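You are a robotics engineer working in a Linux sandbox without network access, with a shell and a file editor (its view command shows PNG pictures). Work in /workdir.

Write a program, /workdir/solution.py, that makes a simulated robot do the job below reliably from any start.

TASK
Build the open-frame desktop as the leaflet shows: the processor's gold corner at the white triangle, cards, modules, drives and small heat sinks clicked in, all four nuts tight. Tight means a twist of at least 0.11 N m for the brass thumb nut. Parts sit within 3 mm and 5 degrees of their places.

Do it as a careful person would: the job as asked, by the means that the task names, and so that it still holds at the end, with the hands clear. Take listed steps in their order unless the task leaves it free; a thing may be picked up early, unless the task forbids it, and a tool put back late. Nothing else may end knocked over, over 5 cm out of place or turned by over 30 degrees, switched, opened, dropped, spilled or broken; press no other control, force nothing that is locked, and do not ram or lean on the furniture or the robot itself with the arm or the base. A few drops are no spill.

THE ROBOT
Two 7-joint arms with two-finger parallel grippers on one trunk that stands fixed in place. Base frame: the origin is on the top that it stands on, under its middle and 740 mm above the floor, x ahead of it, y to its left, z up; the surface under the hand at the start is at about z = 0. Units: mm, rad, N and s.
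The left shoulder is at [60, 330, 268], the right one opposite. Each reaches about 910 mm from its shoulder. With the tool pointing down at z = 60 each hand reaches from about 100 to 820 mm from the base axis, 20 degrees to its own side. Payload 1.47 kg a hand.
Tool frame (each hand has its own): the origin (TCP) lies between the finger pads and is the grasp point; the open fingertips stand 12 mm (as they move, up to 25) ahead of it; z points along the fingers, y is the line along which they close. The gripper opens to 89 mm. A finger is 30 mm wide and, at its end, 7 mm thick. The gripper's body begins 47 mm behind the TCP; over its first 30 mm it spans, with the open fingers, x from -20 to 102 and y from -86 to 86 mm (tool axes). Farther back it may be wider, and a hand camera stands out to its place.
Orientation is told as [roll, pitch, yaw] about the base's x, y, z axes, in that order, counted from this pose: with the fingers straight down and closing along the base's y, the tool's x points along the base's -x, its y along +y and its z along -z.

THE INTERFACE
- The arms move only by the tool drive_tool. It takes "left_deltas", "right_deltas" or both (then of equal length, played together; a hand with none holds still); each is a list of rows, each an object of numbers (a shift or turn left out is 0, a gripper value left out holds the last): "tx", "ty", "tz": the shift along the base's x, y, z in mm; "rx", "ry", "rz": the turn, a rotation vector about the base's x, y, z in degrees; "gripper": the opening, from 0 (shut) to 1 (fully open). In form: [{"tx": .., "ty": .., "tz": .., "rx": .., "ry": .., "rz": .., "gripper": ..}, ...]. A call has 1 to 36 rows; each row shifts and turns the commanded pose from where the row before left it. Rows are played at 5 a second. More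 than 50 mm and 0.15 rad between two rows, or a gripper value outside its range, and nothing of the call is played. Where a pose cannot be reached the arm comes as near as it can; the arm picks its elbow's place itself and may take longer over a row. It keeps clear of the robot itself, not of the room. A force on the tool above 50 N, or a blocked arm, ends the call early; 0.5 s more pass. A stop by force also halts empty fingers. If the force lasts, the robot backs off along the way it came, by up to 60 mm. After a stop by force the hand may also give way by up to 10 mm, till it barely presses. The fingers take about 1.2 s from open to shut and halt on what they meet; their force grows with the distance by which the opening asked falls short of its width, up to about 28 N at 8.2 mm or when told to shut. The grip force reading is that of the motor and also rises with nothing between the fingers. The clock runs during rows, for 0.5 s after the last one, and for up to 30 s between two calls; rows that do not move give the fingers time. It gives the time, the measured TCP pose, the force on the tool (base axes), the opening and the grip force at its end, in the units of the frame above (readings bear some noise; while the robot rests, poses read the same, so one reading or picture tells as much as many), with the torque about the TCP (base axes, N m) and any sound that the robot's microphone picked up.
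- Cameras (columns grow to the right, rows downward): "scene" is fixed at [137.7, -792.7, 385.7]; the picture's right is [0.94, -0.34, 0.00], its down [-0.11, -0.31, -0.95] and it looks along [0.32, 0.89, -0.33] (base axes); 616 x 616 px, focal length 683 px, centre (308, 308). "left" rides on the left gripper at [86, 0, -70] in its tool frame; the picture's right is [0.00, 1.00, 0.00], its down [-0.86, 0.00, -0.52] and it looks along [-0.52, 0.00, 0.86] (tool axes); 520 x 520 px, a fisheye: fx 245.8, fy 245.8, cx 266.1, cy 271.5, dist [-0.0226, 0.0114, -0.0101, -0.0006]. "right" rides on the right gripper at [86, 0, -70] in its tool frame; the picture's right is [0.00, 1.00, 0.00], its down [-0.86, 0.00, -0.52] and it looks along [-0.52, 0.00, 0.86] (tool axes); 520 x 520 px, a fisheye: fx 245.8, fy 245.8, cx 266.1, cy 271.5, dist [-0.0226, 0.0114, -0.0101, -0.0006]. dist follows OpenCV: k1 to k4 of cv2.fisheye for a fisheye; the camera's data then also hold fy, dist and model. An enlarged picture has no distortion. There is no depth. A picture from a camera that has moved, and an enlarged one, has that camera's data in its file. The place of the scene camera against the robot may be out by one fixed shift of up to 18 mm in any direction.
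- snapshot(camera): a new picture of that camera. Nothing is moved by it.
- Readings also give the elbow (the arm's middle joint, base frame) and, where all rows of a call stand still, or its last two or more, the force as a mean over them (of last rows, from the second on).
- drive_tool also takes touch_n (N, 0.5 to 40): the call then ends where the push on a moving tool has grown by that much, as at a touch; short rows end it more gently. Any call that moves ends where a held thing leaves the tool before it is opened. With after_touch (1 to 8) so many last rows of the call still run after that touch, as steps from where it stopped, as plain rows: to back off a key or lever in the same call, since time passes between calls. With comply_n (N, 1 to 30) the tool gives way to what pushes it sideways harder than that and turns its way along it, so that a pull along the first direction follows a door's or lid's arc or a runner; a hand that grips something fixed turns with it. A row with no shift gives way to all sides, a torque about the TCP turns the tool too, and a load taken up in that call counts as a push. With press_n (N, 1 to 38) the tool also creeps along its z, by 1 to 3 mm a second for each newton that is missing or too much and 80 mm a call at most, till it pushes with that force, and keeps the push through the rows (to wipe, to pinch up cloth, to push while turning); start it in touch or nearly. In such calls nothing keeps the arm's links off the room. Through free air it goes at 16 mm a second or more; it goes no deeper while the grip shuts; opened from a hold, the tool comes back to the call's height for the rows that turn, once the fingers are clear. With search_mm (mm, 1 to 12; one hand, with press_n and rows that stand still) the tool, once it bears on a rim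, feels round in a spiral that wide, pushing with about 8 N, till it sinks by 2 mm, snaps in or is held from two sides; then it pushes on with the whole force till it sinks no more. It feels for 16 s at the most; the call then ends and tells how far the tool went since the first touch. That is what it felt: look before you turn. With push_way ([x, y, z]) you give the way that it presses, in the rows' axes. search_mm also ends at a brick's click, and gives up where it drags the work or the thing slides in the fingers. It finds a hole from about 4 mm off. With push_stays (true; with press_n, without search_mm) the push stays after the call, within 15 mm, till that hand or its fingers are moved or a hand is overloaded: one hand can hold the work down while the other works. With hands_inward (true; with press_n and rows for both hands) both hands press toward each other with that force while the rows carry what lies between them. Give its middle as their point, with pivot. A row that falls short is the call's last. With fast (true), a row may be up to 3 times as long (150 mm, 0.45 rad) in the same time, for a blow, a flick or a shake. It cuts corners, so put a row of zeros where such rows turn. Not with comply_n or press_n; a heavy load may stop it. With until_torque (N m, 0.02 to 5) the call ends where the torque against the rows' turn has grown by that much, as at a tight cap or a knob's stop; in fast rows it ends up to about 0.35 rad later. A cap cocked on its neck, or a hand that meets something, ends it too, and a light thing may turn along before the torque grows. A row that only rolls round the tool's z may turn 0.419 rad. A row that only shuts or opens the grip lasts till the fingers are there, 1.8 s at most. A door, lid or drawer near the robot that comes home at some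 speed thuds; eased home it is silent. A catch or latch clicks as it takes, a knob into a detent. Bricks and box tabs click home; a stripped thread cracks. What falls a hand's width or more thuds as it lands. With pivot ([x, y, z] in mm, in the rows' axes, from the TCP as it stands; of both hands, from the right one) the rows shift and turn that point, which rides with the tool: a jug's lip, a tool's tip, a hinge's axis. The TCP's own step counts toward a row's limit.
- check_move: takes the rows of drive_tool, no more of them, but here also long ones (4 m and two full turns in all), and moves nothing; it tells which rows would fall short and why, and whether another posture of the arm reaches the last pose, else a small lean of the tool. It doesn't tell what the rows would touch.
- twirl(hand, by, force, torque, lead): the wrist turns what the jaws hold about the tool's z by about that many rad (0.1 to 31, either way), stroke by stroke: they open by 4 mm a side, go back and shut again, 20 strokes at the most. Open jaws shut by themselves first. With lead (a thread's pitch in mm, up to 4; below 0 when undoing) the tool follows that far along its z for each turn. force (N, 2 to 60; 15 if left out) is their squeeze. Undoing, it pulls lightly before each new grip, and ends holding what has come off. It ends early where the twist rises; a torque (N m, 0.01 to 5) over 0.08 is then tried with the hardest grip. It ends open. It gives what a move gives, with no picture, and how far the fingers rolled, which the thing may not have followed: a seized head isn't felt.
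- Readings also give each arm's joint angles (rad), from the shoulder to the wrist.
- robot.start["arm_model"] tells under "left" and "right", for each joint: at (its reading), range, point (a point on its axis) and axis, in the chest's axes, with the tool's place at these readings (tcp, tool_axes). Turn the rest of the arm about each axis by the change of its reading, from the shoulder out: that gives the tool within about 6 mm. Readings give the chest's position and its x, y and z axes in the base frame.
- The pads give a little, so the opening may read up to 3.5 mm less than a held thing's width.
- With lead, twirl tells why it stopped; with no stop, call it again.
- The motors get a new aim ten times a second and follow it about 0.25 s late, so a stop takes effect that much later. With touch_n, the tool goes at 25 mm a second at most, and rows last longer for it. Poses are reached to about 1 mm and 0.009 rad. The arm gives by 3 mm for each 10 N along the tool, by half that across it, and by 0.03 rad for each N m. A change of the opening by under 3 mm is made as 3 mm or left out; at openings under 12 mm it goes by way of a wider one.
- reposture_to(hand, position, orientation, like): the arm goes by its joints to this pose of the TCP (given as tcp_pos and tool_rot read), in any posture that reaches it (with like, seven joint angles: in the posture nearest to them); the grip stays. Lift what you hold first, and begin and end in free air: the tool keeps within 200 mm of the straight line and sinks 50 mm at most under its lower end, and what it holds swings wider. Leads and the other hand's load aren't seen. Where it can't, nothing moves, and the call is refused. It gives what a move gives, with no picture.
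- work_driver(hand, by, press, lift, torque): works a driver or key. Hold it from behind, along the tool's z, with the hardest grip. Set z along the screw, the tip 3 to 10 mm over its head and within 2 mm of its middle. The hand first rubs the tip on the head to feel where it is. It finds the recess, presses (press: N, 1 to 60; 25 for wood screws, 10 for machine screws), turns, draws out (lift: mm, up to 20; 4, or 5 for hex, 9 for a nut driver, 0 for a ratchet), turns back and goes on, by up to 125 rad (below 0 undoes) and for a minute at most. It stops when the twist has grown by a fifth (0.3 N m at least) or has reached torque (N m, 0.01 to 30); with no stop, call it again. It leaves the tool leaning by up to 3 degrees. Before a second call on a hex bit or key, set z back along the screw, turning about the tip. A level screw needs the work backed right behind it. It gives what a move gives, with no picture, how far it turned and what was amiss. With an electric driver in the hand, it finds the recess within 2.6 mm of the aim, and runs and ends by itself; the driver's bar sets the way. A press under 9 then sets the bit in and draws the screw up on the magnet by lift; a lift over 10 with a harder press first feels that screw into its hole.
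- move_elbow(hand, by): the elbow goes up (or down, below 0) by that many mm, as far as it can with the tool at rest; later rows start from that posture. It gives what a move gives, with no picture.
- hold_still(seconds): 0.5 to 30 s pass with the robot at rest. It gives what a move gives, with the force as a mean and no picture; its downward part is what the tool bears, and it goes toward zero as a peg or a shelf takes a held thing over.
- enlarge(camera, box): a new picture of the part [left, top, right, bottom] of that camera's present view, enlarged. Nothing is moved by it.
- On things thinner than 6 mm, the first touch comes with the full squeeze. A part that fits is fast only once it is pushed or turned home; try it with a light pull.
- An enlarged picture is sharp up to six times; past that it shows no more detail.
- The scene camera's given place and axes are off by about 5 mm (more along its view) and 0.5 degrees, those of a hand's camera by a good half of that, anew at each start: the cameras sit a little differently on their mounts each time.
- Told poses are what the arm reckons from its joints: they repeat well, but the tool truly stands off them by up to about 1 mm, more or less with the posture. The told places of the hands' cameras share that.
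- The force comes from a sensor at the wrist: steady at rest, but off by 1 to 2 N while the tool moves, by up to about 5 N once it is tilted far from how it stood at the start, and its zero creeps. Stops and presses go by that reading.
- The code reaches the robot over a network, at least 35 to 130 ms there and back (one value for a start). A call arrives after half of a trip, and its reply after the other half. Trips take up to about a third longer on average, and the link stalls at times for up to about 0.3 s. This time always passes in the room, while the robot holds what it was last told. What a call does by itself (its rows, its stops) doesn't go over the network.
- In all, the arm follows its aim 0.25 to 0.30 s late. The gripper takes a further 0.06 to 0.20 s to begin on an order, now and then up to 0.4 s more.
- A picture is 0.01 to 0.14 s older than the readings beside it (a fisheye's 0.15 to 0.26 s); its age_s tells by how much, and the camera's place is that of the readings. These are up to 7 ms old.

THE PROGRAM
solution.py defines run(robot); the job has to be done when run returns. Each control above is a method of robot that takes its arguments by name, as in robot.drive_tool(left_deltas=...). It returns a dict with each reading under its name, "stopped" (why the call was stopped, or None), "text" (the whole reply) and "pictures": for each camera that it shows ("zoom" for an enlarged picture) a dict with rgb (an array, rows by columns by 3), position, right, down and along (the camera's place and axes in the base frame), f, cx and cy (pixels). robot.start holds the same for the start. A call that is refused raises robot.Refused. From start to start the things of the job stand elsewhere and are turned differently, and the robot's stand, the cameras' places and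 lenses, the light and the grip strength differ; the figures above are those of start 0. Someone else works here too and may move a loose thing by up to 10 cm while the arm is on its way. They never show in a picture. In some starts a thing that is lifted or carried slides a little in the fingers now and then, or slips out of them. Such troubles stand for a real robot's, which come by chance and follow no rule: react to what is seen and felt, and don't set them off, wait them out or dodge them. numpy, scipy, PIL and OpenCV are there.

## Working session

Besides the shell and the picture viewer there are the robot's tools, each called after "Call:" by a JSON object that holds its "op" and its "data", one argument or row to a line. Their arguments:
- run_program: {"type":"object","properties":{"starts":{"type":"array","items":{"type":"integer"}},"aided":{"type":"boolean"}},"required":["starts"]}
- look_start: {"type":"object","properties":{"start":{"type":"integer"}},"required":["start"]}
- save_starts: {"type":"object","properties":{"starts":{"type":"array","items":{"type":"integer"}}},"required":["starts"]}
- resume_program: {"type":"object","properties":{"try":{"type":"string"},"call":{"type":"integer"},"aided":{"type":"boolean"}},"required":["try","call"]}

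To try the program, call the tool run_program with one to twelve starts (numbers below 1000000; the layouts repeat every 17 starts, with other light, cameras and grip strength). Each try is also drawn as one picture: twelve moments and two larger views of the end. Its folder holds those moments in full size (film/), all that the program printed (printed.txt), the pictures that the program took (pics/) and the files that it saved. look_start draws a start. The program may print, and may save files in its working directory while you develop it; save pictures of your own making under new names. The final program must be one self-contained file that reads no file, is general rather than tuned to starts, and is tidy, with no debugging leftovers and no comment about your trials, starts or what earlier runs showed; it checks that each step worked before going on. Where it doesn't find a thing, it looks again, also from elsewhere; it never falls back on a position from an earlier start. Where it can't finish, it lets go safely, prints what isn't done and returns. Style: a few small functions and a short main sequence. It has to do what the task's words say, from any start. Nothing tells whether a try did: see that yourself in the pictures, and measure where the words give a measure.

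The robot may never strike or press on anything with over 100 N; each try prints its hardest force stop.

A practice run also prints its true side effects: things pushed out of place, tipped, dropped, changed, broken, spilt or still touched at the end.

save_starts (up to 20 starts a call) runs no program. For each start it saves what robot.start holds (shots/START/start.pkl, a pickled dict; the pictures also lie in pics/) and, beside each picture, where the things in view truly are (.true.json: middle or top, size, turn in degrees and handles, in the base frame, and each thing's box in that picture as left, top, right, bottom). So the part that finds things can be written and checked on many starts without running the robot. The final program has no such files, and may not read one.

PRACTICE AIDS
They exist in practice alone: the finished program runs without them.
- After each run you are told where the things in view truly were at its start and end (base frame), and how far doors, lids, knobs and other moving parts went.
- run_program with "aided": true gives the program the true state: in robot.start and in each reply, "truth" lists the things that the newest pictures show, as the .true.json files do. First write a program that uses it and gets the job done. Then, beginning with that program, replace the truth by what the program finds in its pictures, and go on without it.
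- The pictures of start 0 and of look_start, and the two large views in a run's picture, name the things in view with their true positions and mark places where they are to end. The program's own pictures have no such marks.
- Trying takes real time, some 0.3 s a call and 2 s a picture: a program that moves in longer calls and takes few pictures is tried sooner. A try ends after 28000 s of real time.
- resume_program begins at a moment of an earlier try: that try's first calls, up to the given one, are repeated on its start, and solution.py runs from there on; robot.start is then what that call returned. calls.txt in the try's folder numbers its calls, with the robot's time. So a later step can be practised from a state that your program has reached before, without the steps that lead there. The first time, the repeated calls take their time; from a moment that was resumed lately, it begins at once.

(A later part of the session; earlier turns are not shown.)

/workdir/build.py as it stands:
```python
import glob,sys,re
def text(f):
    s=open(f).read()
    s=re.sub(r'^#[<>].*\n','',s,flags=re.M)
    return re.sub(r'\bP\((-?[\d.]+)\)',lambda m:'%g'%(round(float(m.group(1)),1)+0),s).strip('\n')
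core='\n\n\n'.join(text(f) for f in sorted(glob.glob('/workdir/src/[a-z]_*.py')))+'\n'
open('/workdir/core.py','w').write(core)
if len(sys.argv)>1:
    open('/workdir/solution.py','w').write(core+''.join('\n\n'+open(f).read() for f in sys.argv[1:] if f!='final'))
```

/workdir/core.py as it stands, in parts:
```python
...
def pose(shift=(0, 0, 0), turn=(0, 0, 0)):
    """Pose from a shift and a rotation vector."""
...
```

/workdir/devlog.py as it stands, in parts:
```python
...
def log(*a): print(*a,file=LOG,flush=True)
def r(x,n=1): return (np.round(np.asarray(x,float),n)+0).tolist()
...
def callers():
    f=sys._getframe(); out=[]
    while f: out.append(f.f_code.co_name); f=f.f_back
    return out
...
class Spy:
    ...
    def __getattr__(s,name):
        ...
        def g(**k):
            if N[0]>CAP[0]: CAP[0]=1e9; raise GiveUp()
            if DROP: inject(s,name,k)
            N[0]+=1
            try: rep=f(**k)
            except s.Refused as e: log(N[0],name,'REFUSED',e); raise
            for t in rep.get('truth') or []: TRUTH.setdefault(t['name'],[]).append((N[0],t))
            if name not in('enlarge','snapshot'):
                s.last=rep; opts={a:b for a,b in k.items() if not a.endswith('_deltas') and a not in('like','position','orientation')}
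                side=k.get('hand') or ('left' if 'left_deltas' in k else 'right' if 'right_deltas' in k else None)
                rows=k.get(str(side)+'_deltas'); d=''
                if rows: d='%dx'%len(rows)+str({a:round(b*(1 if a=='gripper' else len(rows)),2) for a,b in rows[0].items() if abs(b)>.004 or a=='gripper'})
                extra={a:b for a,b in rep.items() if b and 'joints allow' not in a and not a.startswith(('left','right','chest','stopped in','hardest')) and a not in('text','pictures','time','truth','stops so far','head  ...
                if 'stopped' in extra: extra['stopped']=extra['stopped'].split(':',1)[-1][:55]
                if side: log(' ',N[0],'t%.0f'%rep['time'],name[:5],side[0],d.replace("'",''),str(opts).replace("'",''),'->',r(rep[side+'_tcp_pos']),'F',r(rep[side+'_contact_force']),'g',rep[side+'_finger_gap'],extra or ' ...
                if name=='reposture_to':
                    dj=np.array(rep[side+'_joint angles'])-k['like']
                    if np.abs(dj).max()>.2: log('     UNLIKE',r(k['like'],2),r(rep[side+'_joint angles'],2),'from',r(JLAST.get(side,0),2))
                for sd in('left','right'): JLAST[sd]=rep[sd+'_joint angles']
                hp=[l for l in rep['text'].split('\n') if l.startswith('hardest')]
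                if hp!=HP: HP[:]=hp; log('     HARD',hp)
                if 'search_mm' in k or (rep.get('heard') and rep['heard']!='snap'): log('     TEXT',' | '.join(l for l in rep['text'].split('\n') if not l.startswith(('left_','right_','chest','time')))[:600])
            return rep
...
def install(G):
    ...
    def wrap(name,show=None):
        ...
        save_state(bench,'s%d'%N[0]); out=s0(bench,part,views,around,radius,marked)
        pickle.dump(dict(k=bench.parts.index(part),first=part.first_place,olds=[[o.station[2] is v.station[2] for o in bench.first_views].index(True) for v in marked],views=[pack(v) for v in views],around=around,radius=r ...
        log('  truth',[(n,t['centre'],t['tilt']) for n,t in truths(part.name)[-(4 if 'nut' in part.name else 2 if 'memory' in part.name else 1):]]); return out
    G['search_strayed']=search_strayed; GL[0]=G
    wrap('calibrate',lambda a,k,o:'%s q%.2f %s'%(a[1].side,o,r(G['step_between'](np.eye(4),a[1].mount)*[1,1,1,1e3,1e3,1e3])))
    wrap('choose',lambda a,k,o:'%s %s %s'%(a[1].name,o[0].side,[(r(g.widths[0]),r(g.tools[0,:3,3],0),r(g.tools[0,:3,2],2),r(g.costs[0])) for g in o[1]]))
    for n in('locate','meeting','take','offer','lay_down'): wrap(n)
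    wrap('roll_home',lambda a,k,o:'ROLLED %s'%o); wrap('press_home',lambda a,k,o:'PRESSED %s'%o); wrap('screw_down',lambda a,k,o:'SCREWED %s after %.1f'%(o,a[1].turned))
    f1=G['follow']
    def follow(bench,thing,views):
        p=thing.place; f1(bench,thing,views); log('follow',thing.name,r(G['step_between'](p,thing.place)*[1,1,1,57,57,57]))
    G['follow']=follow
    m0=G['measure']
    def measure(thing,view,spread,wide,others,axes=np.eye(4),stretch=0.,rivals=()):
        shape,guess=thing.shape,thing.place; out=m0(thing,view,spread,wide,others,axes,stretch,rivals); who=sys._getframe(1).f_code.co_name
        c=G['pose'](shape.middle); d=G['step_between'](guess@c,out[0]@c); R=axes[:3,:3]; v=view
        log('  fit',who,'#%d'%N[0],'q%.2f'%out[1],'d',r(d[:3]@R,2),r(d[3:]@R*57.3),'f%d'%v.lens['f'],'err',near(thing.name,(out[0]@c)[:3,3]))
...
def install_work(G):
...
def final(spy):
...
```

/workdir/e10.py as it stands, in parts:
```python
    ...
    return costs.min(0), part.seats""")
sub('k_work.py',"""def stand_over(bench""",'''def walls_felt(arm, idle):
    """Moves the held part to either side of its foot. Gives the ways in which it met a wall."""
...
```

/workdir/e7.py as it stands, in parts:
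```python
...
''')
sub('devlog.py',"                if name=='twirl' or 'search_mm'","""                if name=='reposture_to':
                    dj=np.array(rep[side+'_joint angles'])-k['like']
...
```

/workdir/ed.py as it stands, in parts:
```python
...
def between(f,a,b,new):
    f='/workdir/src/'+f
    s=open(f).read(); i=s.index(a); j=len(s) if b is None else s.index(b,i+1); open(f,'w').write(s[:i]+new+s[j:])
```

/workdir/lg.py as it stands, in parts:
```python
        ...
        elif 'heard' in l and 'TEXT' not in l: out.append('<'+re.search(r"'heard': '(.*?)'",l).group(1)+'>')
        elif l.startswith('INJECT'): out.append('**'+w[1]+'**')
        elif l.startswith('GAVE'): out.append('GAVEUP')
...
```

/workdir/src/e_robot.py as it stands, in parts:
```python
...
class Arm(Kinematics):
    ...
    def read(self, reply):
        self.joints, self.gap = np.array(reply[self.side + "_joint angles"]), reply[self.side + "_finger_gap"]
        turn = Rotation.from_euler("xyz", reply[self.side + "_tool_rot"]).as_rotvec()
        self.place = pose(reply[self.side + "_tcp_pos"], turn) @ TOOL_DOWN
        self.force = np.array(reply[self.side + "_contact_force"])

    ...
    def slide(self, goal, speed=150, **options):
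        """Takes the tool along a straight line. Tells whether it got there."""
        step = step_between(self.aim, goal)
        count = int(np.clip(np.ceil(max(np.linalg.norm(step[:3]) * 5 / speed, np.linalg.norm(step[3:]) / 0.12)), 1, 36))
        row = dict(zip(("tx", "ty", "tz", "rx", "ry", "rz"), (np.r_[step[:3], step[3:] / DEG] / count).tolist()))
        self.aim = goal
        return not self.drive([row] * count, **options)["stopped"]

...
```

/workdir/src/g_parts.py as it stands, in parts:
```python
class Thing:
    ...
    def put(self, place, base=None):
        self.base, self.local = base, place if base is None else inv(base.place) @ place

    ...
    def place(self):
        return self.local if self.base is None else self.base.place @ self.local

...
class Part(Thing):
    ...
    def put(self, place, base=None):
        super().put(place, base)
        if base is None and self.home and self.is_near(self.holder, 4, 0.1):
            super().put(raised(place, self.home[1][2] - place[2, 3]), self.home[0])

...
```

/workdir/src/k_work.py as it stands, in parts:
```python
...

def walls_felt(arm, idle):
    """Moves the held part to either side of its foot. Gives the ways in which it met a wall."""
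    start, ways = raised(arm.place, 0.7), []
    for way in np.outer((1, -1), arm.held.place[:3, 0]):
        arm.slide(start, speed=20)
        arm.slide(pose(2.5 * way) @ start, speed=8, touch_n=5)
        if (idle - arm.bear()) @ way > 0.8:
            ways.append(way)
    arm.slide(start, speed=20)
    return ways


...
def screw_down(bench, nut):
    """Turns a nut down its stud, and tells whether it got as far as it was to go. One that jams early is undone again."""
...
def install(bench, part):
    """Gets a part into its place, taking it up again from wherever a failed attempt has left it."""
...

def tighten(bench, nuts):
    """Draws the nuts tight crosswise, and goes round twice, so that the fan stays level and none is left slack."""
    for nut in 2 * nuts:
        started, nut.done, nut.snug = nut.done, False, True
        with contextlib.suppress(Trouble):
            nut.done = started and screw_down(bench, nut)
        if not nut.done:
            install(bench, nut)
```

```bash
cd /workdir && export OMP_NUM_THREADS=1 OPENBLAS_NUM_THREADS=1 && python3 - <<'E'
from ed import *
between('k_work.py','def tighten(',None,'''def tighten(bench, nuts):
    """Draws the nuts tight crosswise. The fan settles under them, so it goes round till none of them gives any more."""
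    for _ in range(4):
        before = np.array([nut.turned for nut in nuts])
        for nut in nuts:
            started, nut.done, nut.snug = nut.done, False, True
            with contextlib.suppress(Trouble):
                nut.done = started and screw_down(bench, nut)
            if not nut.done:
                install(bench, nut)
        if np.abs(before - [nut.turned for nut in nuts]).max() < 1.5 or not all(nut.done for nut in nuts):
            break
''')
s=open('devlog.py').read()
if 'walls_felt' not in s:
    s=s.replace("    f1=G['follow']","    wrap('walls_felt',lambda a,k,o:'WALLS %d idle %s x %s'%(len(o),r(a[1]),r(a[0].held.place[:3,0],2)))\n    f1=G['follow']")
    s=s.replace("                if name=='reposture_to':\n","                if name=='hold_still' and 'bear' in callers(): log('     BEAR',[r(rep[sd+'_contact_force'],2) for sd in('left','right')])\n                if name=='reposture_to':\n")
    open('devlog.py','w').write(s)
s=open('lg.py').read()
if 'WALLS' not in s:
    s=s.replace("        elif l.startswith('INJECT')","        elif l.startswith('walls_felt'): out.append('W'+w[2])\n        elif l.startswith('INJECT')")
    open('lg.py','w').write(s)
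E
python3 build.py; (python3 t7.py all 0 1 2 3 4 5 6 7 8 > t7a.txt 2>&1 &) ; timeout 560 python3 t7.py all 9 10 11 12 13 14 15 16 > t7b.txt 2>&1; cat t7a.txt t7b.txt
```

```text
0 pro[Lw31 l0 c1.4 l0 c2.3] chi[Lw34 l0 c0.9 l0 c1.6] reg[Lw22 l0 c0.9>Rw56 l0 c0.5] coo[Lw60 l0 c1.0 l0 c1.5] fan[Lw60 l15 c1.8 l15 c3.1] nut[Lw18 l0 c1.7 l0 c2.2] nut[Lw18 l0 c1.7 l0 c2.1] nut[Lw18 l0 c1.7 l0 c2.2] nut[Lw18 l0 c1.7 l0 c2.2] mem[Lw7 l0 c0.8 l0 c1.5] mem[Lw7 l0 c0.9 l0 c1.5] pow[Rw52 l7 c1.8>Lw13 l0 c0.5] fla[Lw6 l0 c1.1 l0 c1.6] coi[Lw3 l0 c1.8 l0 c2.3] net[Lw22 l23 c3.0>Rw11 l0 c0.9] gra[Lw15 l1 c0.9 l0 c1.7] ora[Rw12 l0 c1.3 l0 c1.9] tea[Rw12 l0 c1.3 l0 c1.9] pur[Rw12 l0 c1.3 l0 c1.9] 52s
1 pro[Rw31 l0 c1.5 l0 c2.3] chi[Lw34 l0 c0.9 l0 c1.5] reg[Lw22 l0 c1.0>Rw56 l0 c0.5] coo[Rw60 l0 c1.0 l0 c1.5] fan[Rw60 l15 c2.3 l15 c4.4] nut[Rw18 l0 c1.8 l0 c2.2] nut[Rw18 l0 c1.8 l0 c2.2] nut[Lw18 l0 c1.7 l0 c2.2] nut[Rw18 l15 c2.9 l15 c4.0] mem[Lw7 l0 c0.9 l0 c1.5] mem[Lw7 l0 c0.9 l0 c1.5] pow[Rw52 l0 c1.2 l0 c1.9] fla[Lw6 l0 c1.1 l0 c1.6] coi[Lw3 l0 c1.9 l0 c2.4] net[Lw22 l15 c2.1>Rw24 l30 c2.8] gra[Lw48 l1 c1.2>Rw15>Lw15 l0 c0.7] ora[Lw12 l0 c1.1 l0 c1.7] tea[Rw12 l0 c1.3 l0 c1.8] pur[Lw12 l0 c1.1 l0 c1.7] 56s
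2 pro[Rw31 l0 c1.4 l0 c2.3] chi[Rw34 l30 c2.3 l30 c4.3] reg[Rw22 l0 c1.0>Lw56 l0 c0.5] coo[Lw60 l0 c1.0 l0 c1.5] fan[Lw60 l0 c1.0 l0 c1.5] nut[Lw18 l0 c1.7 l0 c2.1] nut[Lw18 l0 c1.8 l0 c2.2] nut[Rw18 l0 c1.7 l0 c2.2] nut[Rw18 l0 c1.7 l0 c2.2] mem[Lw7 l15 c1.2 l15 c2.3] mem[Lw7 l15 c1.2 l15 c2.3] pow[Rw52 l0 c1.2 l0 c2.0] fla[Lw6 l0 c1.1 l0 c1.7] coi[Lw3 l0 c1.8 l0 c2.3] net[Lw11 l15 c1.8 l15 c3.1] gra[Lw48 l4 c1.2>Rw15 l0 c2.0] ora[Rw12 l0 c1.3 l0 c1.9] tea[Rw12 l0 c1.3 l0 c1.8] pur[Rw12 l0 c1.3 l0 c1.9] 51s
3 pro[Rw31 l0 c1.4 l0 c2.3] chi[Lw34 l15 c1.8 l15 c3.0] reg[Lw22 l0 c0.8>Rw56 l0 c0.5] coo[Lw60 l0 c0.9 l0 c1.4] fan[Rw60 l0 c1.0 l0 c1.6] nut[Rw18 l0 c1.7 l0 c2.2] nut[Rw18 l0 c1.8 l0 c2.3] nut[Rw18 l0 c1.7 l0 c2.2] nut[Lw18 l0 c1.7 l0 c2.2] mem[Lw7 l0 c0.8 l0 c1.5] mem[Lw7 l0 c0.9 l0 c1.5] pow[Rw52 l0 c1.3 l0 c2.0] fla[Rw6 l0 c1.1 l0 c1.7] coi[Lw3 l0 c1.8 l0 c2.4] net[Lw22 l14 c1.9>Rw11 l0 c0.9] gra[Lw15 l1 c0.9 l0 c1.7] ora[Rw12 l0 c1.3 l0 c1.8] tea[Rw12 l0 c1.3 l0 c1.8] pur[Rw12 l0 c1.3 l0 c1.8] 50s
4 pro[Lw31 l0 c1.5 l0 c2.3] chi[Rw34 l15 c1.7 l15 c3.0] reg[Lw56 l0 c1.3 l0 c1.9] coo[Lw60 l0 c0.9 l0 c1.4] fan[Rw60 l0 c1.0 l0 c1.6] nut[Lw18 l0 c1.7 l0 c2.2] nut[Rw18 l30 c3.2 l30 c5.4] nut[Lw18 l0 c1.7 l0 c2.2] nut[Rw18 l0 c1.7 l0 c2.2] mem[Lw7 l0 c0.8 l0 c1.5] mem[Lw7 l0 c0.8 l0 c1.5] pow[Rw52 l0 c1.2 l0 c2.0] fla[Lw6 l0 c1.1 l0 c1.6] coi[Lw3 l0 c1.8 l0 c2.3] net[Lw62 l39 c4.6>Rw11 l0 c0.9] gra[Lw48 l1 c1.3>Rw15 l0 c1.5] ora[Rw12 l0 c1.3 l0 c1.8] tea[Rw12 l0 c1.3 l0 c1.8] pur[Rw12 l0 c1.3 l0 c1.9] 47s
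5 pro[Rw31 l0 c1.5 l0 c2.3] chi[Lw34 l15 c1.6 l15 c2.7] reg[Lw22 l0 c1.0>Rw56 l0 c0.5] coo[Lw60 l0 c1.0 l0 c1.5] fan[Lw60 l15 c1.8 l15 c3.0] nut[Rw18 l0 c1.7 l0 c2.2] nut[Rw18 l0 c1.7 l0 c2.2] nut[Rw18 l0 c1.8 l0 c2.2] nut[Lw18 l0 c1.7 l0 c2.2] mem[Lw7 l0 c0.9 l0 c1.5] mem[Lw7 l0 c1.0 l0 c1.5] pow[Rw52 l8 c3.6>Lw13 l0 c0.7] fla[Rw6 l0 c1.1 l0 c1.7] coi[Rw3 l0 c1.8 l0 c2.7] net[Lw24 l15 c2.5 l15 c4.5] gra[Lw15 l0 c0.9 l0 c1.7] ora[Lw12 l0 c1.1 l0 c1.7] tea[Rw12 l0 c1.3 l0 c1.8] pur[Lw12 l0 c1.1 l0 c1.7] 52s
6 pro[Lw31 l0 c1.4 l0 c2.3] chi[Rw34 l15 c1.5 l15 c2.8] reg[Lw22 l0 c0.8>Rw56 l0 c0.5] coo[Lw60 l0 c0.9 l0 c1.5] fan[Lw60 l0 c1.0 l0 c1.5] nut[Lw18 l0 c1.7 l0 c2.2] nut[Lw18 l0 c1.7 l0 c2.1] nut[Lw18 l15 c2.6 l15 c3.8] nut[Lw18 l0 c1.7 l0 c2.2] mem[Lw7 l0 c0.8 l0 c1.5] mem[Lw7 l0 c0.9 l0 c1.5] pow[Rw52 l0 c1.2 l0 c2.0] fla[Lw6 l0 c1.1 l0 c1.6] coi[Lw3 l0 c1.8 l0 c2.3] net[Lw22 l24 c3.0>Rw11 l15 c1.6] gra[Lw62 l17 c1.5>Rw15 l0 c1.2] ora[Rw12 l0 c1.3 l0 c1.8] tea[Rw12 l0 c1.3 l0 c1.8] pur[Rw12 l0 c1.3 l0 c1.8] 52s
9 pro[Rw31 l0 c1.4 l0 c2.3] chi[Lw34 l0 c0.9 l0 c1.5] reg[Lw22 l0 c0.9>Rw56 l0 c0.5] coo[Lw60 l0 c0.9 l0 c1.4] fan[Lw60 l0 c1.0 l0 c1.6] nut[Lw18 l0 c1.7 l0 c2.2] nut[Lw18 l0 c1.7 l0 c2.2] nut[Lw18 l0 c1.7 l0 c2.2] nut[Lw18 l15 c2.7 l15 c4.0] mem[Lw7 l0 c0.8 l0 c1.5] mem[Lw7 l0 c1.0 l0 c1.6] pow[Rw42 l2 c1.5>Lw52 l0 c0.6] fla[Rw6 l0 c1.1 l0 c1.7] coi[Rw3 l0 c1.8 l0 c2.4] gra[Lw15 l1 c0.9 l0 c1.7] net[Lw62 l8 c2.0>Rw2 l0 c1.8] ora[Rw12 l0 c1.3 l0 c1.9] tea[Rw12 l0 c1.3 l0 c1.9] pur[Rw12 l0 c1.3 l0 c1.9] 54s
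10 pro[Rw31 l0 c1.4 l0 c2.2] chi[Rw34 l15 c1.9 l15 c3.1] reg[Rw56 l0 c1.0 l0 c1.6] coo[Rw60 l0 c0.9 l0 c1.4] fan[Rw60 l0 c1.0 l0 c1.5] nut[Rw18 l0 c1.7 l0 c2.2] nut[Lw18 l0 c1.7 l0 c2.2] nut[Rw18 l0 c1.7 l0 c2.2] nut[Lw18 l0 c1.7 l0 c2.2] mem[Lw7 l1 c0.9 l0 c1.5] mem[Lw7 l0 c0.9 l0 c1.8] pow[Rw52 l0 c1.2 l0 c2.1] fla[Rw6 l0 c1.1 l0 c1.6] coi[Rw3 l0 c1.8 l0 c2.4] net[Lw11 l15 c2.1 l15 c3.7] gra[Lw15 l1 c0.9 l0 c2.1] ora[Rw12 l0 c1.3 l0 c1.8] tea[Rw12 l0 c1.3 l0 c1.9] pur[Rw12 l0 c1.3 l0 c1.8] 47s
11 pro[Lw31 l0 c1.4 l0 c2.2] chi[Lw34 l15 c2.0 l15 c3.5] reg[Lw56 l0 c1.1 l0 c1.7] coo[Rw60 l15 c1.6 l15 c2.8] fan[Rw60 l0 c1.0 l0 c1.5] nut[Lw18 l0 c1.8 l0 c2.2] nut[Rw18 l0 c1.7 l0 c2.2] nut[Rw18 l0 c1.8 l0 c2.2] nut[Lw18 l0 c1.7 l0 c2.2] mem[Lw7 l0 c1.2 l0 c1.8] mem[Lw7 l0 c1.0 l0 c1.6] pow[Rw52 l0 c1.2 l0 c1.9] fla[Rw6 l0 c1.1 l0 c1.8] coi[Rw3 l0 c1.9 l0 c2.5] gra[Lw15 l1 c0.9 l0 c1.7] net[Lw38 l15 c3.1>Rw11 l30 c2.5] ora[Lw12 l0 c1.2 l0 c1.7] tea[Rw12 l0 c1.2 l0 c1.8] pur[Lw12 l0 c1.2 l0 c1.7] 46s
12 pro[Rw31 l0 c1.4 l0 c2.3] chi[Lw34 l15 c2.0 l15 c3.2] reg[Rw56 l0 c1.0 l0 c1.5] coo[Rw60 l0 c0.9 l0 c1.5] fan[Lw60 l0 c1.0 l0 c1.6] nut[Lw18 l0 c1.7 l0 c2.2] nut[Rw18 l0 c1.7 l0 c2.2] nut[Rw18 l15 c2.6 l15 c3.8] nut[Lw18 l0 c1.7 l0 c2.2] mem[Rw7 l0 c0.9 l0 c1.5] mem[Lw7 l15 c1.3 l15 c2.5] pow[Rw52 l0 c1.2 l0 c2.0] fla[Lw6 l0 c1.1 l0 c1.6] coi[Lw3 l0 c1.8 l0 c2.4] net[Lw24 l1 c1.2>Rw2 l15 c1.4] gra[Lw15 l60 c3.4>Rw15 l15 c2.0] ora[Rw12 l0 c1.3 l0 c1.8] tea[Rw12 l0 c1.3 l0 c1.8] pur[Rw12 l0 c1.3 l0 c1.8] 49s
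13 pro[Rw31 l0 c1.4 l0 c2.4] chi[Lw34 l15 c2.7 l15 c4.4] reg[Lw22 l0 c1.1>Rw56 l0 c0.6] coo[Rw60 l0 c1.0 l0 c1.5] fan[Rw60 l0 c1.1 l0 c1.6] nut[Lw18 l0 c1.7 l0 c2.2] nut[Rw18 l15 c2.8 l15 c3.9] nut[Lw18 l0 c1.7 l0 c2.2] nut[Rw18 l0 c1.7 l0 c2.2] mem[Lw7 l0 c0.8 l0 c1.5] mem[Lw7 l0 c0.9 l0 c1.6] pow[Rw52 l9 c1.6>Lw13 l0 c0.5] fla[Rw6 l0 c1.1 l0 c1.7] coi[Rw3 l0 c1.8 l0 c2.4] net[Lw22 l25 c3.6>Rw11 l0 c1.0] gra[Lw15 l1 c0.9 l0 c1.9] ora[Rw12 l0 c1.3 l0 c1.7] tea[Rw12 l0 c1.3 l0 c1.7] pur[Rw12 l0 c1.3 l0 c1.7] 52s
14 pro[Rw31 l0 c1.5 l0 c2.3] chi[Lw34 l15 c2.2 l15 c3.3] reg[Rw22 l0 c1.0>Lw56 l0 c0.5] coo[Rw60 l0 c1.1 l0 c2.2] fan[Rw60 l15 c1.8 l15 c3.1] nut[Lw18 l0 c1.7 l0 c2.2] nut[Rw18 l0 c1.8 l0 c2.2] nut[Lw18 l0 c1.7 l0 c2.2] nut[Rw18 l0 c1.7 l0 c2.2] mem[Rw7 l1 c0.9 l0 c1.6] mem[Lw7 l0 c1.2 l0 c1.8] pow[Lw42 l3 c1.5>Rw52 l0 c0.6] fla[Rw6 l0 c1.1 l0 c1.7] coi[Rw3 l0 c1.9 l0 c2.5] gra[Lw15 l0 c0.9 l0 c1.7] net[Lw24 l18 c1.8>Rw2 l0 c0.5] ora[Rw12 l0 c1.3 l0 c1.8] tea[Rw12 l0 c1.3 l0 c1.9] pur[Rw12 l0 c1.3 l0 c1.9] 50s
15 pro[Lw31 l0 c1.4 l0 c2.3] chi[Lw34 l0 c1.0 l0 c1.6] reg[Lw22 l0 c0.8>Rw56 l0 c0.5] coo[Lw60 l0 c0.8 l0 c1.4] fan[Lw60 l15 c1.6 l15 c2.9] nut[Lw18 l0 c2.1 l0 c2.6] nut[Rw18 l0 c1.7 l0 c2.2] nut[Rw18 l0 c1.7 l0 c2.2] nut[Lw18 l0 c1.7 l0 c2.2] mem[Lw7 l0 c0.9 l0 c1.5] mem[Lw7 l0 c0.9 l0 c1.5] pow[Rw52 l0 c1.2 l0 c2.0] fla[Lw6 l0 c1.1 l0 c1.6] coi[Lw3 l0 c1.8 l0 c2.3] net[Lw11 l10 c2.0 l0 c2.9] gra[Lw48 l2 c1.3>Rw15 l0 c2.0] ora[Rw12 l0 c1.3 l0 c1.8] tea[Rw12 l0 c1.3 l0 c1.8] pur[Rw12 l0 c1.3 l0 c1.8] 53s
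16 pro[Lw31 l0 c1.5 l0 c2.3] chi[Lw34 l0 c1.0 l0 c1.6] reg[Lw22 l0 c0.8>Rw56 l0 c0.5] coo[Lw60 l0 c0.9 l0 c1.5] fan[Lw60 l0 c0.9 l0 c1.5] nut[Rw18 l0 c1.7 l0 c2.2] nut[Rw18 l15 c2.5 l15 c3.8] nut[Lw18 l0 c1.7 l0 c2.2] nut[Rw18 l15 c2.5 l15 c3.9] mem[Lw7 l0 c0.8 l0 c1.5] mem[Lw7 l0 c0.9 l0 c1.5] pow[Rw52 l0 c1.2 l0 c2.0] fla[Lw6 l0 c1.1 l0 c1.6] coi[Lw3 l0 c1.8 l0 c2.3] net[Lw1 l9 c4.9>Rw11 l15 c1.5] gra[Lw48 l1 c1.2>Rw15 l0 c1.4] ora[Rw12 l0 c1.3 l0 c1.8] tea[Rw12 l0 c1.3 l0 c1.9] pur[Rw12 l0 c1.3 l0 c1.9] 47s
```

```bash
cd /workdir && cat > exp_sub.py <<'E'
import sys; sys.path.insert(0,'/workdir')
import devlog
_run=run
def run(robot):
    devlog.install(globals()); devlog.install_work(globals())
    dice=devlog.DICE; s0=globals()['survey']; o0=globals()['offer']; shoved=set()
    def survey(bench):
        s0(bench); KEEP=[9,14,15,12,13]
        devlog.PLAN[13]=str(dice.choice(['lift','carry']))
        bench.steps=[[bench.parts[k]] for k in KEEP]
    def offer(bench,arm,doubting=True):
        seat=o0(bench,arm,doubting); p=arm.held
        if doubting and p.topples and p not in shoved:
            shoved.add(p)
            if dice.random()<.5:
                d=dice.choice([-1,1])*dice.uniform(4.6,6); w=p.place; devlog.log('SHOVE',p.name,round(d,1))
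                arm.slide(pose(d*w[:3,0])@arm.aim,speed=20); p.put(w,arm)
        return seat
    globals().update(survey=survey,offer=offer)
    spy=devlog.Spy(robot); _run(spy); devlog.final(spy)
E
python3 build.py exp_sub.py && python3 -c "import solution"
```

```text
(no output)
```

Call:
{"op": "run_program", "data": {
  "starts": [79,82,85,77]
}}

```text
start 79: the program ran to its end; ended at 958 s after 605 calls; force stops 0; side effects: none; picture: runs/030_start79/film.png
truly, at the start (base frame, mm): computer frame middle [304.0, 192.0, 40.0], turned -87.0 degrees; processor middle [462.0, -116.0, 20.0], turned -111.0 degrees; processor cooler middle [96.0, -193.0, 13.0], turned 101.0 degrees; cooler fan middle [288.0, -96.0, 8.0], turned -54.0 degrees; network card middle [354.0, 571.0, 13.0], turned 22.0 degrees; graphics card middle [261.0, 520.0, 44.0], turned -95.0 degrees; memory stick middle [258.0, 472.0, 26.0], turned -95.0 degrees; memory stick middle [254.0, 429.0, 26.0], turned -95.0 degrees; teal disk drive middle [495.0, -270.0, 61.0], turned -111.0 degrees; orange disk drive middle [453.0, -254.0, 61.0], turned -111.0 degrees; purple disk drive middle [411.0, -238.0, 61.0], turned -111.0 degrees; power module middle [508.0, -192.0, 29.0], turned -111.0 degrees; flash module middle [529.0, -152.0, 30.0], turned -111.0 degrees; coin cell middle [544.0, -110.0, 18.0], turned -111.0 degrees; chipset heat sink middle [136.0, -268.0, 7.0], turned -62.0 degrees; regulator heat sink middle [323.0, -267.0, 11.0], turned -71.0 degrees
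truly, at the end (base frame, mm): computer frame middle [304.0, 192.0, 40.0], turned -87.0 degrees; processor middle [463.0, -116.0, 20.0], turned -111.0 degrees; processor cooler middle [96.0, -193.0, 13.0], turned 101.0 degrees; cooler fan middle [288.0, -96.0, 8.0], turned -54.0 degrees; network card middle [358.0, 350.0, 60.0], turned -87.0 degrees; graphics card middle [342.0, 306.0, 60.0], turned -87.0 degrees; memory stick middle [257.0, 472.0, 26.0], turned -95.0 degrees; memory stick middle [331.0, 133.0, 42.0], turned -87.0 degrees; teal disk drive middle [495.0, -270.0, 61.0], turned -111.0 degrees; orange disk drive middle [453.0, -254.0, 61.0], turned -111.0 degrees; purple disk drive middle [411.0, -238.0, 61.0], turned -111.0 degrees; power module middle [508.0, -193.0, 29.0], turned -111.0 degrees; flash module middle [212.0, 266.0, 46.0], turned -87.0 degrees; coin cell middle [565.0, -77.0, 2.0], turned -126.0 degrees; chipset heat sink middle [136.0, -268.0, 7.0], turned -62.0 degrees; regulator heat sink middle [323.0, -267.0, 11.0], turned -71.0 degrees
FAILED coin cell

start 82: the program ran to its end; ended at 1557 s after 990 calls; force stops 0; side effects: none; picture: runs/030_start82/film.png
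truly, at the start (base frame, mm): computer frame middle [338.0, 96.0, 40.0], turned -91.0 degrees; processor middle [380.0, -195.0, 20.0], turned -90.0 degrees; processor cooler middle [107.0, 20.0, 13.0], turned -168.0 degrees; cooler fan middle [157.0, -201.0, 8.0], turned -57.0 degrees; network card middle [367.0, 457.0, 12.0], turned 1.0 degrees; graphics card middle [274.0, 408.0, 44.0], turned -89.0 degrees; memory stick middle [277.0, 360.0, 26.0], turned -89.0 degrees; memory stick middle [278.0, 316.0, 26.0], turned -89.0 degrees; teal disk drive middle [465.0, -327.0, 61.0], turned -90.0 degrees; orange disk drive middle [420.0, -327.0, 61.0], turned -90.0 degrees; purple disk drive middle [375.0, -327.0, 61.0], turned -90.0 degrees; power module middle [540.0, -201.0, 7.0], turned 141.0 degrees; flash module middle [455.0, -205.0, 30.0], turned -90.0 degrees; coin cell middle [454.0, -160.0, 18.0], turned -90.0 degrees; chipset heat sink middle [191.0, -323.0, 7.0], turned -119.0 degrees; regulator heat sink middle [287.0, -362.0, 8.0], turned -59.0 degrees
truly, at the end (base frame, mm): computer frame middle [334.0, 89.0, 40.0], turned -89.0 degrees; processor middle [380.0, -195.0, 20.0], turned -90.0 degrees; processor cooler middle [107.0, 20.0, 13.0], turned -168.0 degrees; cooler fan middle [157.0, -201.0, 8.0], turned -57.0 degrees; network card middle [392.0, 246.0, 60.0], turned -89.0 degrees; graphics card middle [375.0, 202.0, 60.0], turned -89.0 degrees; memory stick middle [251.0, 339.0, 26.0], turned -84.0 degrees; memory stick middle [360.0, 29.0, 42.0], turned -89.0 degrees; teal disk drive middle [465.0, -326.0, 61.0], turned -90.0 degrees; orange disk drive middle [420.0, -327.0, 61.0], turned -90.0 degrees; purple disk drive middle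 [375.0, -327.0, 61.0], turned -90.0 degrees; power module middle [540.0, -201.0, 7.0], turned 141.0 degrees; flash module middle [244.0, 165.0, 46.0], turned -89.0 degrees; coin cell middle [435.0, -143.0, 16.0], turned -94.0 degrees; chipset heat sink middle [191.0, -323.0, 7.0], turned -119.0 degrees; regulator heat sink middle [287.0, -362.0, 8.0], turned -59.0 degrees
FAILED coin cell

start 85: the program ran to its end; ended at 1466 s after 989 calls; force stops 0; side effects: none; picture: runs/030_start85/film.png
truly, at the start (base frame, mm): computer frame middle [381.0, 117.0, 40.0], turned -89.0 degrees; processor middle [445.0, -188.0, 20.0], turned -96.0 degrees; processor cooler middle [129.0, 39.0, 13.0], turned -136.0 degrees; cooler fan middle [125.0, -197.0, 8.0], turned -49.0 degrees; network card middle [368.0, 556.0, 11.0], turned 95.0 degrees; graphics card middle [343.0, 457.0, 44.0], turned -90.0 degrees; memory stick middle [345.0, 409.0, 26.0], turned -90.0 degrees; memory stick middle [345.0, 365.0, 26.0], turned -90.0 degrees; teal disk drive middle [516.0, -328.0, 61.0], turned -96.0 degrees; orange disk drive middle [472.0, -323.0, 61.0], turned -96.0 degrees; purple disk drive middle [427.0, -319.0, 61.0], turned -96.0 degrees; power module middle [561.0, -247.0, 11.0], turned -26.0 degrees; flash module middle [519.0, -205.0, 30.0], turned -96.0 degrees; coin cell middle [522.0, -161.0, 18.0], turned -96.0 degrees; chipset heat sink middle [302.0, -256.0, 7.0], turned -180.0 degrees; regulator heat sink middle [346.0, -322.0, 8.0], turned -111.0 degrees
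truly, at the end (base frame, mm): computer frame middle [381.0, 117.0, 40.0], turned -89.0 degrees; processor middle [445.0, -188.0, 20.0], turned -96.0 degrees; processor cooler middle [129.0, 39.0, 13.0], turned -136.0 degrees; cooler fan middle [125.0, -197.0, 8.0], turned -49.0 degrees; network card middle [440.0, 274.0, 60.0], turned -89.0 degrees; graphics card middle [423.0, 229.0, 60.0], turned -89.0 degrees; memory stick middle [345.0, 407.0, 26.0], turned -90.0 degrees; memory stick middle [407.0, 57.0, 42.0], turned -89.0 degrees; teal disk drive middle [516.0, -327.0, 61.0], turned -96.0 degrees; orange disk drive middle [472.0, -323.0, 61.0], turned -96.0 degrees; purple disk drive middle [427.0, -319.0, 61.0], turned -96.0 degrees; power module middle [561.0, -246.0, 11.0], turned -25.0 degrees; flash module middle [292.0, 194.0, 46.0], turned -88.0 degrees; coin cell middle [26.0, -90.0, 10.0], turned -98.0 degrees; chipset heat sink middle [302.0, -256.0, 7.0], turned -180.0 degrees; regulator heat sink middle [346.0, -322.0, 8.0], turned -111.0 degrees
FAILED coin cell

start 77: the program ran to its end; ended at 1384 s after 946 calls; force stops 0; side effects: none; picture: runs/030_start77/film.png
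truly, at the start (base frame, mm): computer frame middle [329.0, 121.0, 40.0], turned -83.0 degrees; processor middle [430.0, -145.0, 20.0], turned -90.0 degrees; processor cooler middle [114.0, -135.0, 13.0], turned 9.0 degrees; cooler fan middle [239.0, -125.0, 8.0], turned -82.0 degrees; network card middle [386.0, 515.0, 19.0], turned -55.0 degrees; graphics card middle [383.0, 450.0, 44.0], turned -88.0 degrees; memory stick middle [387.0, 402.0, 26.0], turned -87.0 degrees; memory stick middle [389.0, 359.0, 26.0], turned -87.0 degrees; teal disk drive middle [515.0, -277.0, 61.0], turned -90.0 degrees; orange disk drive middle [470.0, -277.0, 61.0], turned -90.0 degrees; purple disk drive middle [425.0, -277.0, 61.0], turned -90.0 degrees; power module middle [589.0, -184.0, 7.0], turned 4.0 degrees; flash module middle [505.0, -155.0, 30.0], turned -90.0 degrees; coin cell middle [504.0, -110.0, 18.0], turned -90.0 degrees; chipset heat sink middle [251.0, -304.0, 7.0], turned -73.0 degrees; regulator heat sink middle [316.0, -333.0, 8.0], turned 78.0 degrees
truly, at the end (base frame, mm): computer frame middle [329.0, 121.0, 40.0], turned -83.0 degrees; processor middle [430.0, -145.0, 20.0], turned -90.0 degrees; processor cooler middle [114.0, -135.0, 13.0], turned 9.0 degrees; cooler fan middle [239.0, -125.0, 8.0], turned -82.0 degrees; network card middle [385.0, 514.0, 19.0], turned -50.0 degrees; graphics card middle [359.0, 238.0, 60.0], turned -83.0 degrees; memory stick middle [387.0, 400.0, 26.0], turned -87.0 degrees; memory stick middle [362.0, 65.0, 42.0], turned -83.0 degrees; teal disk drive middle [515.0, -277.0, 61.0], turned -90.0 degrees; orange disk drive middle [470.0, -277.0, 61.0], turned -90.0 degrees; purple disk drive middle [425.0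, -277.0, 61.0], turned -90.0 degrees; power module middle [589.0, -184.0, 7.0], turned 4.0 degrees; flash module middle [232.0, 188.0, 46.0], turned -84.0 degrees; coin cell middle [225.0, 251.0, 34.0], turned -83.0 degrees; chipset heat sink middle [251.0, -304.0, 7.0], turned -73.0 degrees; regulator heat sink middle [316.0, -333.0, 8.0], turned 78.0 degrees
FAILED network card
FAILED coin cell
```

```bash
cd /workdir && python3 lg.py 030 | cut -c1-700; grep -h -E "SHOVE|WALLS|BEAR|=====" runs/030_start79/dev.txt | head -60
```

```text
## 030_start77
9 memory  @89 S22q.34 L[6.6] T.51:0.6 h.52:1.0 h.36:2.2 f.38:1.6 h.35:2.0 f.37:0.3 z5.8 z-5.5 W1 z7.0 z-0.9 <snap> z-2.1
14 networ @144 S22q.56 {no grip gets  into its place} S22q.62 {no grip gets  into its place} S22q.59 {no grip gets  into its place} S22q.60 {no grip gets  into its place} S22q.55 {no grip gets  into its place} S22q.63 {no grip gets  into its place} S22q.55 {no grip gets  into its place} S22q.57 {no grip gets  into its place} S22q.62 {no grip gets  into its place} {RESULT False}
15 graphi @205 S22q.64 L[15.4] T.73:0.3 h.66:0.9 h.64:6.6 z39.3 {has moved in fingers} h.64:0.2 h.64:0.1 f.40:1.4 h.67:0.1 f.33:0.4 z8.9 z-2.0 W1 z10.0 z2.5 ~ z-1.9 W2 z-1.5 f.33:0.6 <snap> PT
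12 flash  @289 S22q.49 R[6.2] T.49:0.5 h.36:1.2 h.45:0.5 f.50:1.5 h.38:0.1 f.48:0.5 z6.6 z-3.8 W1 z7.5 z1.6 <snap> z-1.9
13 coin c @344 S22q.42 R[3.2] T.60:1.0 **carry** <thud> {slipped out} S22q.15 S600q.89 S22q.81 L[20.0,3.2] T.59:0.1 h.53:0.3 h.54:1.3 T.39:1.6 f.53:0.9 f.56:0.1 z9.2 z-3.6 z-6.2 f.27:0.5 PF f.56:0.6 !545 t806 drild thing left the tool; the commanded pose is no'} RF {is not home} S22q.13 S600q.83 S22q.36 L[20.0] T.00:0.0 {is no longer where it was} S22q.16 S600q.56 S22q.19 S600q.39 S22q.18 S600q.31 S22q.26 {no grip gets  into its place} S22q.33 {no grip gets  into its place} S22q.29 {no grip gets  into its place} S22q.25 {no grip gets  into its place} S22q.24 S600q.29 GAVEUP {RESULT False} {processor, chipset heat sink, regulator }
## 030_start79
9 memory  @91 S22q.47 L[6.6] T.60:0.3 h.56:1.0 h.40:1.3 f.40:1.7 h.40:0.3 f.37:0.3 z6.3 z-0.1 <snap> z-2.7
14 networ @131 S22q.57 L[24.0,1.6] T.47:0.1 h.41:0.4 h.36:0.3 T.46:1.2 h.43:1.2 h.46:1.1 T.29:2.2 h.40:0.5 h.72:0.2 f.33:0.6 h.72:0.2 f.30:0.7 z8.8 z-1.4 W1 z10.0 z-1.4 W2 z-1.6 f.16:0.8 <snap> PT
15 graphi @245 S22q.67 L[15.4] T.65:0.6 h.57:0.4 h.68:0.5 f.25:0.3 h.68:0.9 f.18:0.5 z9.6 z-2.7 W1 z10.0 z-2.8 W2 z-1.8 f.27:0.7 <snap> PT
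12 flash  @322 S22q.45 R[6.2] T.47:1.8 h.32:0.4 h.36:0.6 f.46:1.3 h.36:0.1 f.41:0.2 z6.1 z2.3 ~ z-0.7 <snap> z-1.4
13 coin c @361 S22q.46 R[3.2] T.58:0.6 **carry** <thud> {slipped out} S22q.21 S600q.91 S22q.38 R[3.2] T.90:5.5 {fingers missed} S22q.32 {no grip gets  into its place} S22q.28 L[20.0,20.0] T.29:1.4 !501 t779 drild thing left the tool; the commanded pose is no'} {slipped out} S22q.41 L[20.0,3.2] T.51:1.6 {fingers missed} !R S22q.34 {no grip gets  into its place} S22q.33 L[20.0,3.2] T.56:1.5 {fingers missed} S22q.29 {no grip gets  into its place} S22q.27 L[20.0,3.2] T.53:1.7 {fingers missed} {RESULT False} {processor, chipset heat sink, regulator }
## 030_start82
9 memory  @92 S22q.43 R[6.6] T.55:1.0 h.51:1.4 h.41:0.3 f.39:0.8 h.38:1.2 f.34:0.4 z7.1 z-2.9 W1 z7.0 z-0.6 <snap> z-1.9
14 networ @151 S22q.53 L[24.0,1.6] T.34:0.4 h.39:0.3 h.25:1.1 T.47:1.1 h.48:1.3 h.31:3.1 f.48:7.7 h.45:0.5 f.48:0.3 z9.2 z0.1 W2 z0.6 f.14:0.2 <snap> PT
15 graphi @239 S22q.26 L[15.4] T.25:0.1 h.14:1.8 h.13:0.5 f.29:1.2 h.17:0.6 f.14:1.0 z9.1 z-4.2 W1 z10.0 z4.0 ~ z2.8 z2.6 % z2.4 z2.9 % z2.0 z2.3 ~ z-0.4 W1 z10.0 z-5.3 W0 {has missed its slot} h.04:3.6 h.03:3.6 f.36:0.8 h.04:3.4 f.15:0.9 z9.4 z-8.7 W1 z10.0 z5.2 ~ z4.1 z4.7 % z4.7 z4.8 % z4.8 ~ z-4.7 {does not go in} S22q.36 L[62.0,15.4] T.55:0.1 h.28:1.0 h.60:0.5 T.52:1.0 h.53:0.7 h.59:1.1 f.35:2.4 h.58:0.3 f.22:0.2 z9.2 z3.3 ~ z-0.5 z-0.2 z-0.5 f.27:0.4 <snap> PT
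12 flash  @453 S22q.43 R[6.2] T.49:0.5 h.37:0.7 h.36:0.1 f.45:0.1 h.36:0.8 f.44:0.2 z6.8 z1.3 W2 z1.4 f.43:0.4 <snap> PT
13 coin c @510 S22q.40 R[3.2] T.53:0.6 **carry** <thud> {slipped out} S22q.23 S600q.68 S22q.45 R[3.2] T.75:1.1 {fingers missed} S22q.18 S600q.47 S22q.47 R[3.2] T.82:0.9 {fingers missed} S22q.27 L[3.2] T.63:1.4 {fingers missed} S22q.22 S600q.45 S22q.39 R[3.2] T.69:6.9 {fingers missed} S22q.24 S600q.49 S22q.50 L[20.0] T.26:2.1 {fingers missed} S22q.25 L[20.0] T.47:6.8 {fingers missed} S22q.24 L[3.2] T.61:0.3 {fingers missed} S22q.22 S600q.59 S22q.55 {no grip gets  into its place} {RESULT False} {processor, chipset heat sink, regulator }
## 030_start85
9 memory  @96 S22q.47 L[6.6] T.64:0.5 h.47:1.0 h.39:0.9 f.41:1.2 h.40:0.7 f.37:0.2 z6.5 z-0.4 W2 z0.1 f.34:0.6 <snap> PT
14 networ @156 S22q.52 L[22.5,10.6] T.47:0.9 h.52:0.9 h.22:0.4 T.38:1.5 h.29:0.5 !R h.42:2.7 f.43:1.9 h.40:0.3 f.37:0.2 z9.4 z-0.1 W2 z1.3 f.42:0.5 <snap> PT
15 graphi @251 S22q.76 L[15.4] T.76:0.2 h.61:0.3 h.70:1.9 f.31:1.3 h.72:0.3 f.21:0.4 z9.3 z-2.0 W1 z10.0 z-1.8 W2 z-1.2 f.27:0.9 <snap> PT
12 flash  @330 S22q.43 L[6.2] T.47:1.2 h.36:1.6 h.35:0.1 f.46:0.5 h.34:0.3 f.46:0.4 z7.4 z-3.0 W1 z7.5 z-1.2 <snap> z-2.5
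13 coin c @387 S22q.37 L[3.2] T.78:0.7 **carry** {slipped out} S22q.20 S600q.59 S22q.47 L[3.2] T.87:0.3 {fingers missed} S22q.24 S600q.43 S22q.32 S600q.55 S22q.46 L[3.2] T.59:3.3 {fingers missed} S22q.23 S600q.47 S22q.31 S600q.41 S22q.46 L[3.2] T.89:0.9 {fingers missed} S22q.21 S600q.39 S22q.47 R[3.2] T.64:0.6 {fingers missed} S22q.17 S600q.44 S22q.45 L[3.2] T.58:2.8 {fingers missed} S22q.24 L[3.2] T.69:0.4 {fingers missed} S22q.20 GAVEUP {RESULT False} {processor, chipset heat sink, regulator }
===== 9 memory stick
     BEAR [[0.2, 0.0, -0.3], [0.7, -1.1, -0.8]]
===== 14 network card
SHOVE network card 4.8
     BEAR [[1.3, -0.7, -0.5], [0.4, -1.0, -0.6]]
     BEAR [[1.4, -0.8, -0.5], [0.5, -0.9, -0.7]]
     BEAR [[2.0, -3.2, -0.8], [0.6, -1.0, -0.5]]
walls_felt WALLS 1 idle [1.3, -0.7, -0.5] x [0.05, -1.0, 0.0] (9.8s)
     BEAR [[3.5, 2.6, -0.8], [0.5, -0.9, -0.6]]
     BEAR [[3.0, -2.8, -0.4], [0.5, -1.0, -0.5]]
walls_felt WALLS 2 idle [1.3, -0.7, -0.5] x [0.04, -1.0, 0.0] (11.2s)
===== 15 graphics card
SHOVE graphics card 5.7
     BEAR [[0.3, -0.4, -1.9], [0.3, -0.8, -0.8]]
     BEAR [[0.1, -0.4, -2.0], [0.3, -0.8, -0.8]]
     BEAR [[0.1, -3.2, -0.9], [0.4, -0.7, -0.7]]
walls_felt WALLS 1 idle [0.3, -0.4, -1.9] x [0.04, -1.0, -0.01] (8.4s)
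     BEAR [[0.5, 0.9, -1.7], [0.5, -0.7, -0.7]]
     BEAR [[0.5, -2.1, -1.5], [0.5, -0.8, -0.7]]
walls_felt WALLS 2 idle [0.3, -0.4, -1.9] x [0.05, -1.0, 0.0] (11.0s)
===== 12 flash module
     BEAR [[-0.3, 0.0, -0.3], [0.7, 0.5, -0.2]]
===== 13 coin cell
```

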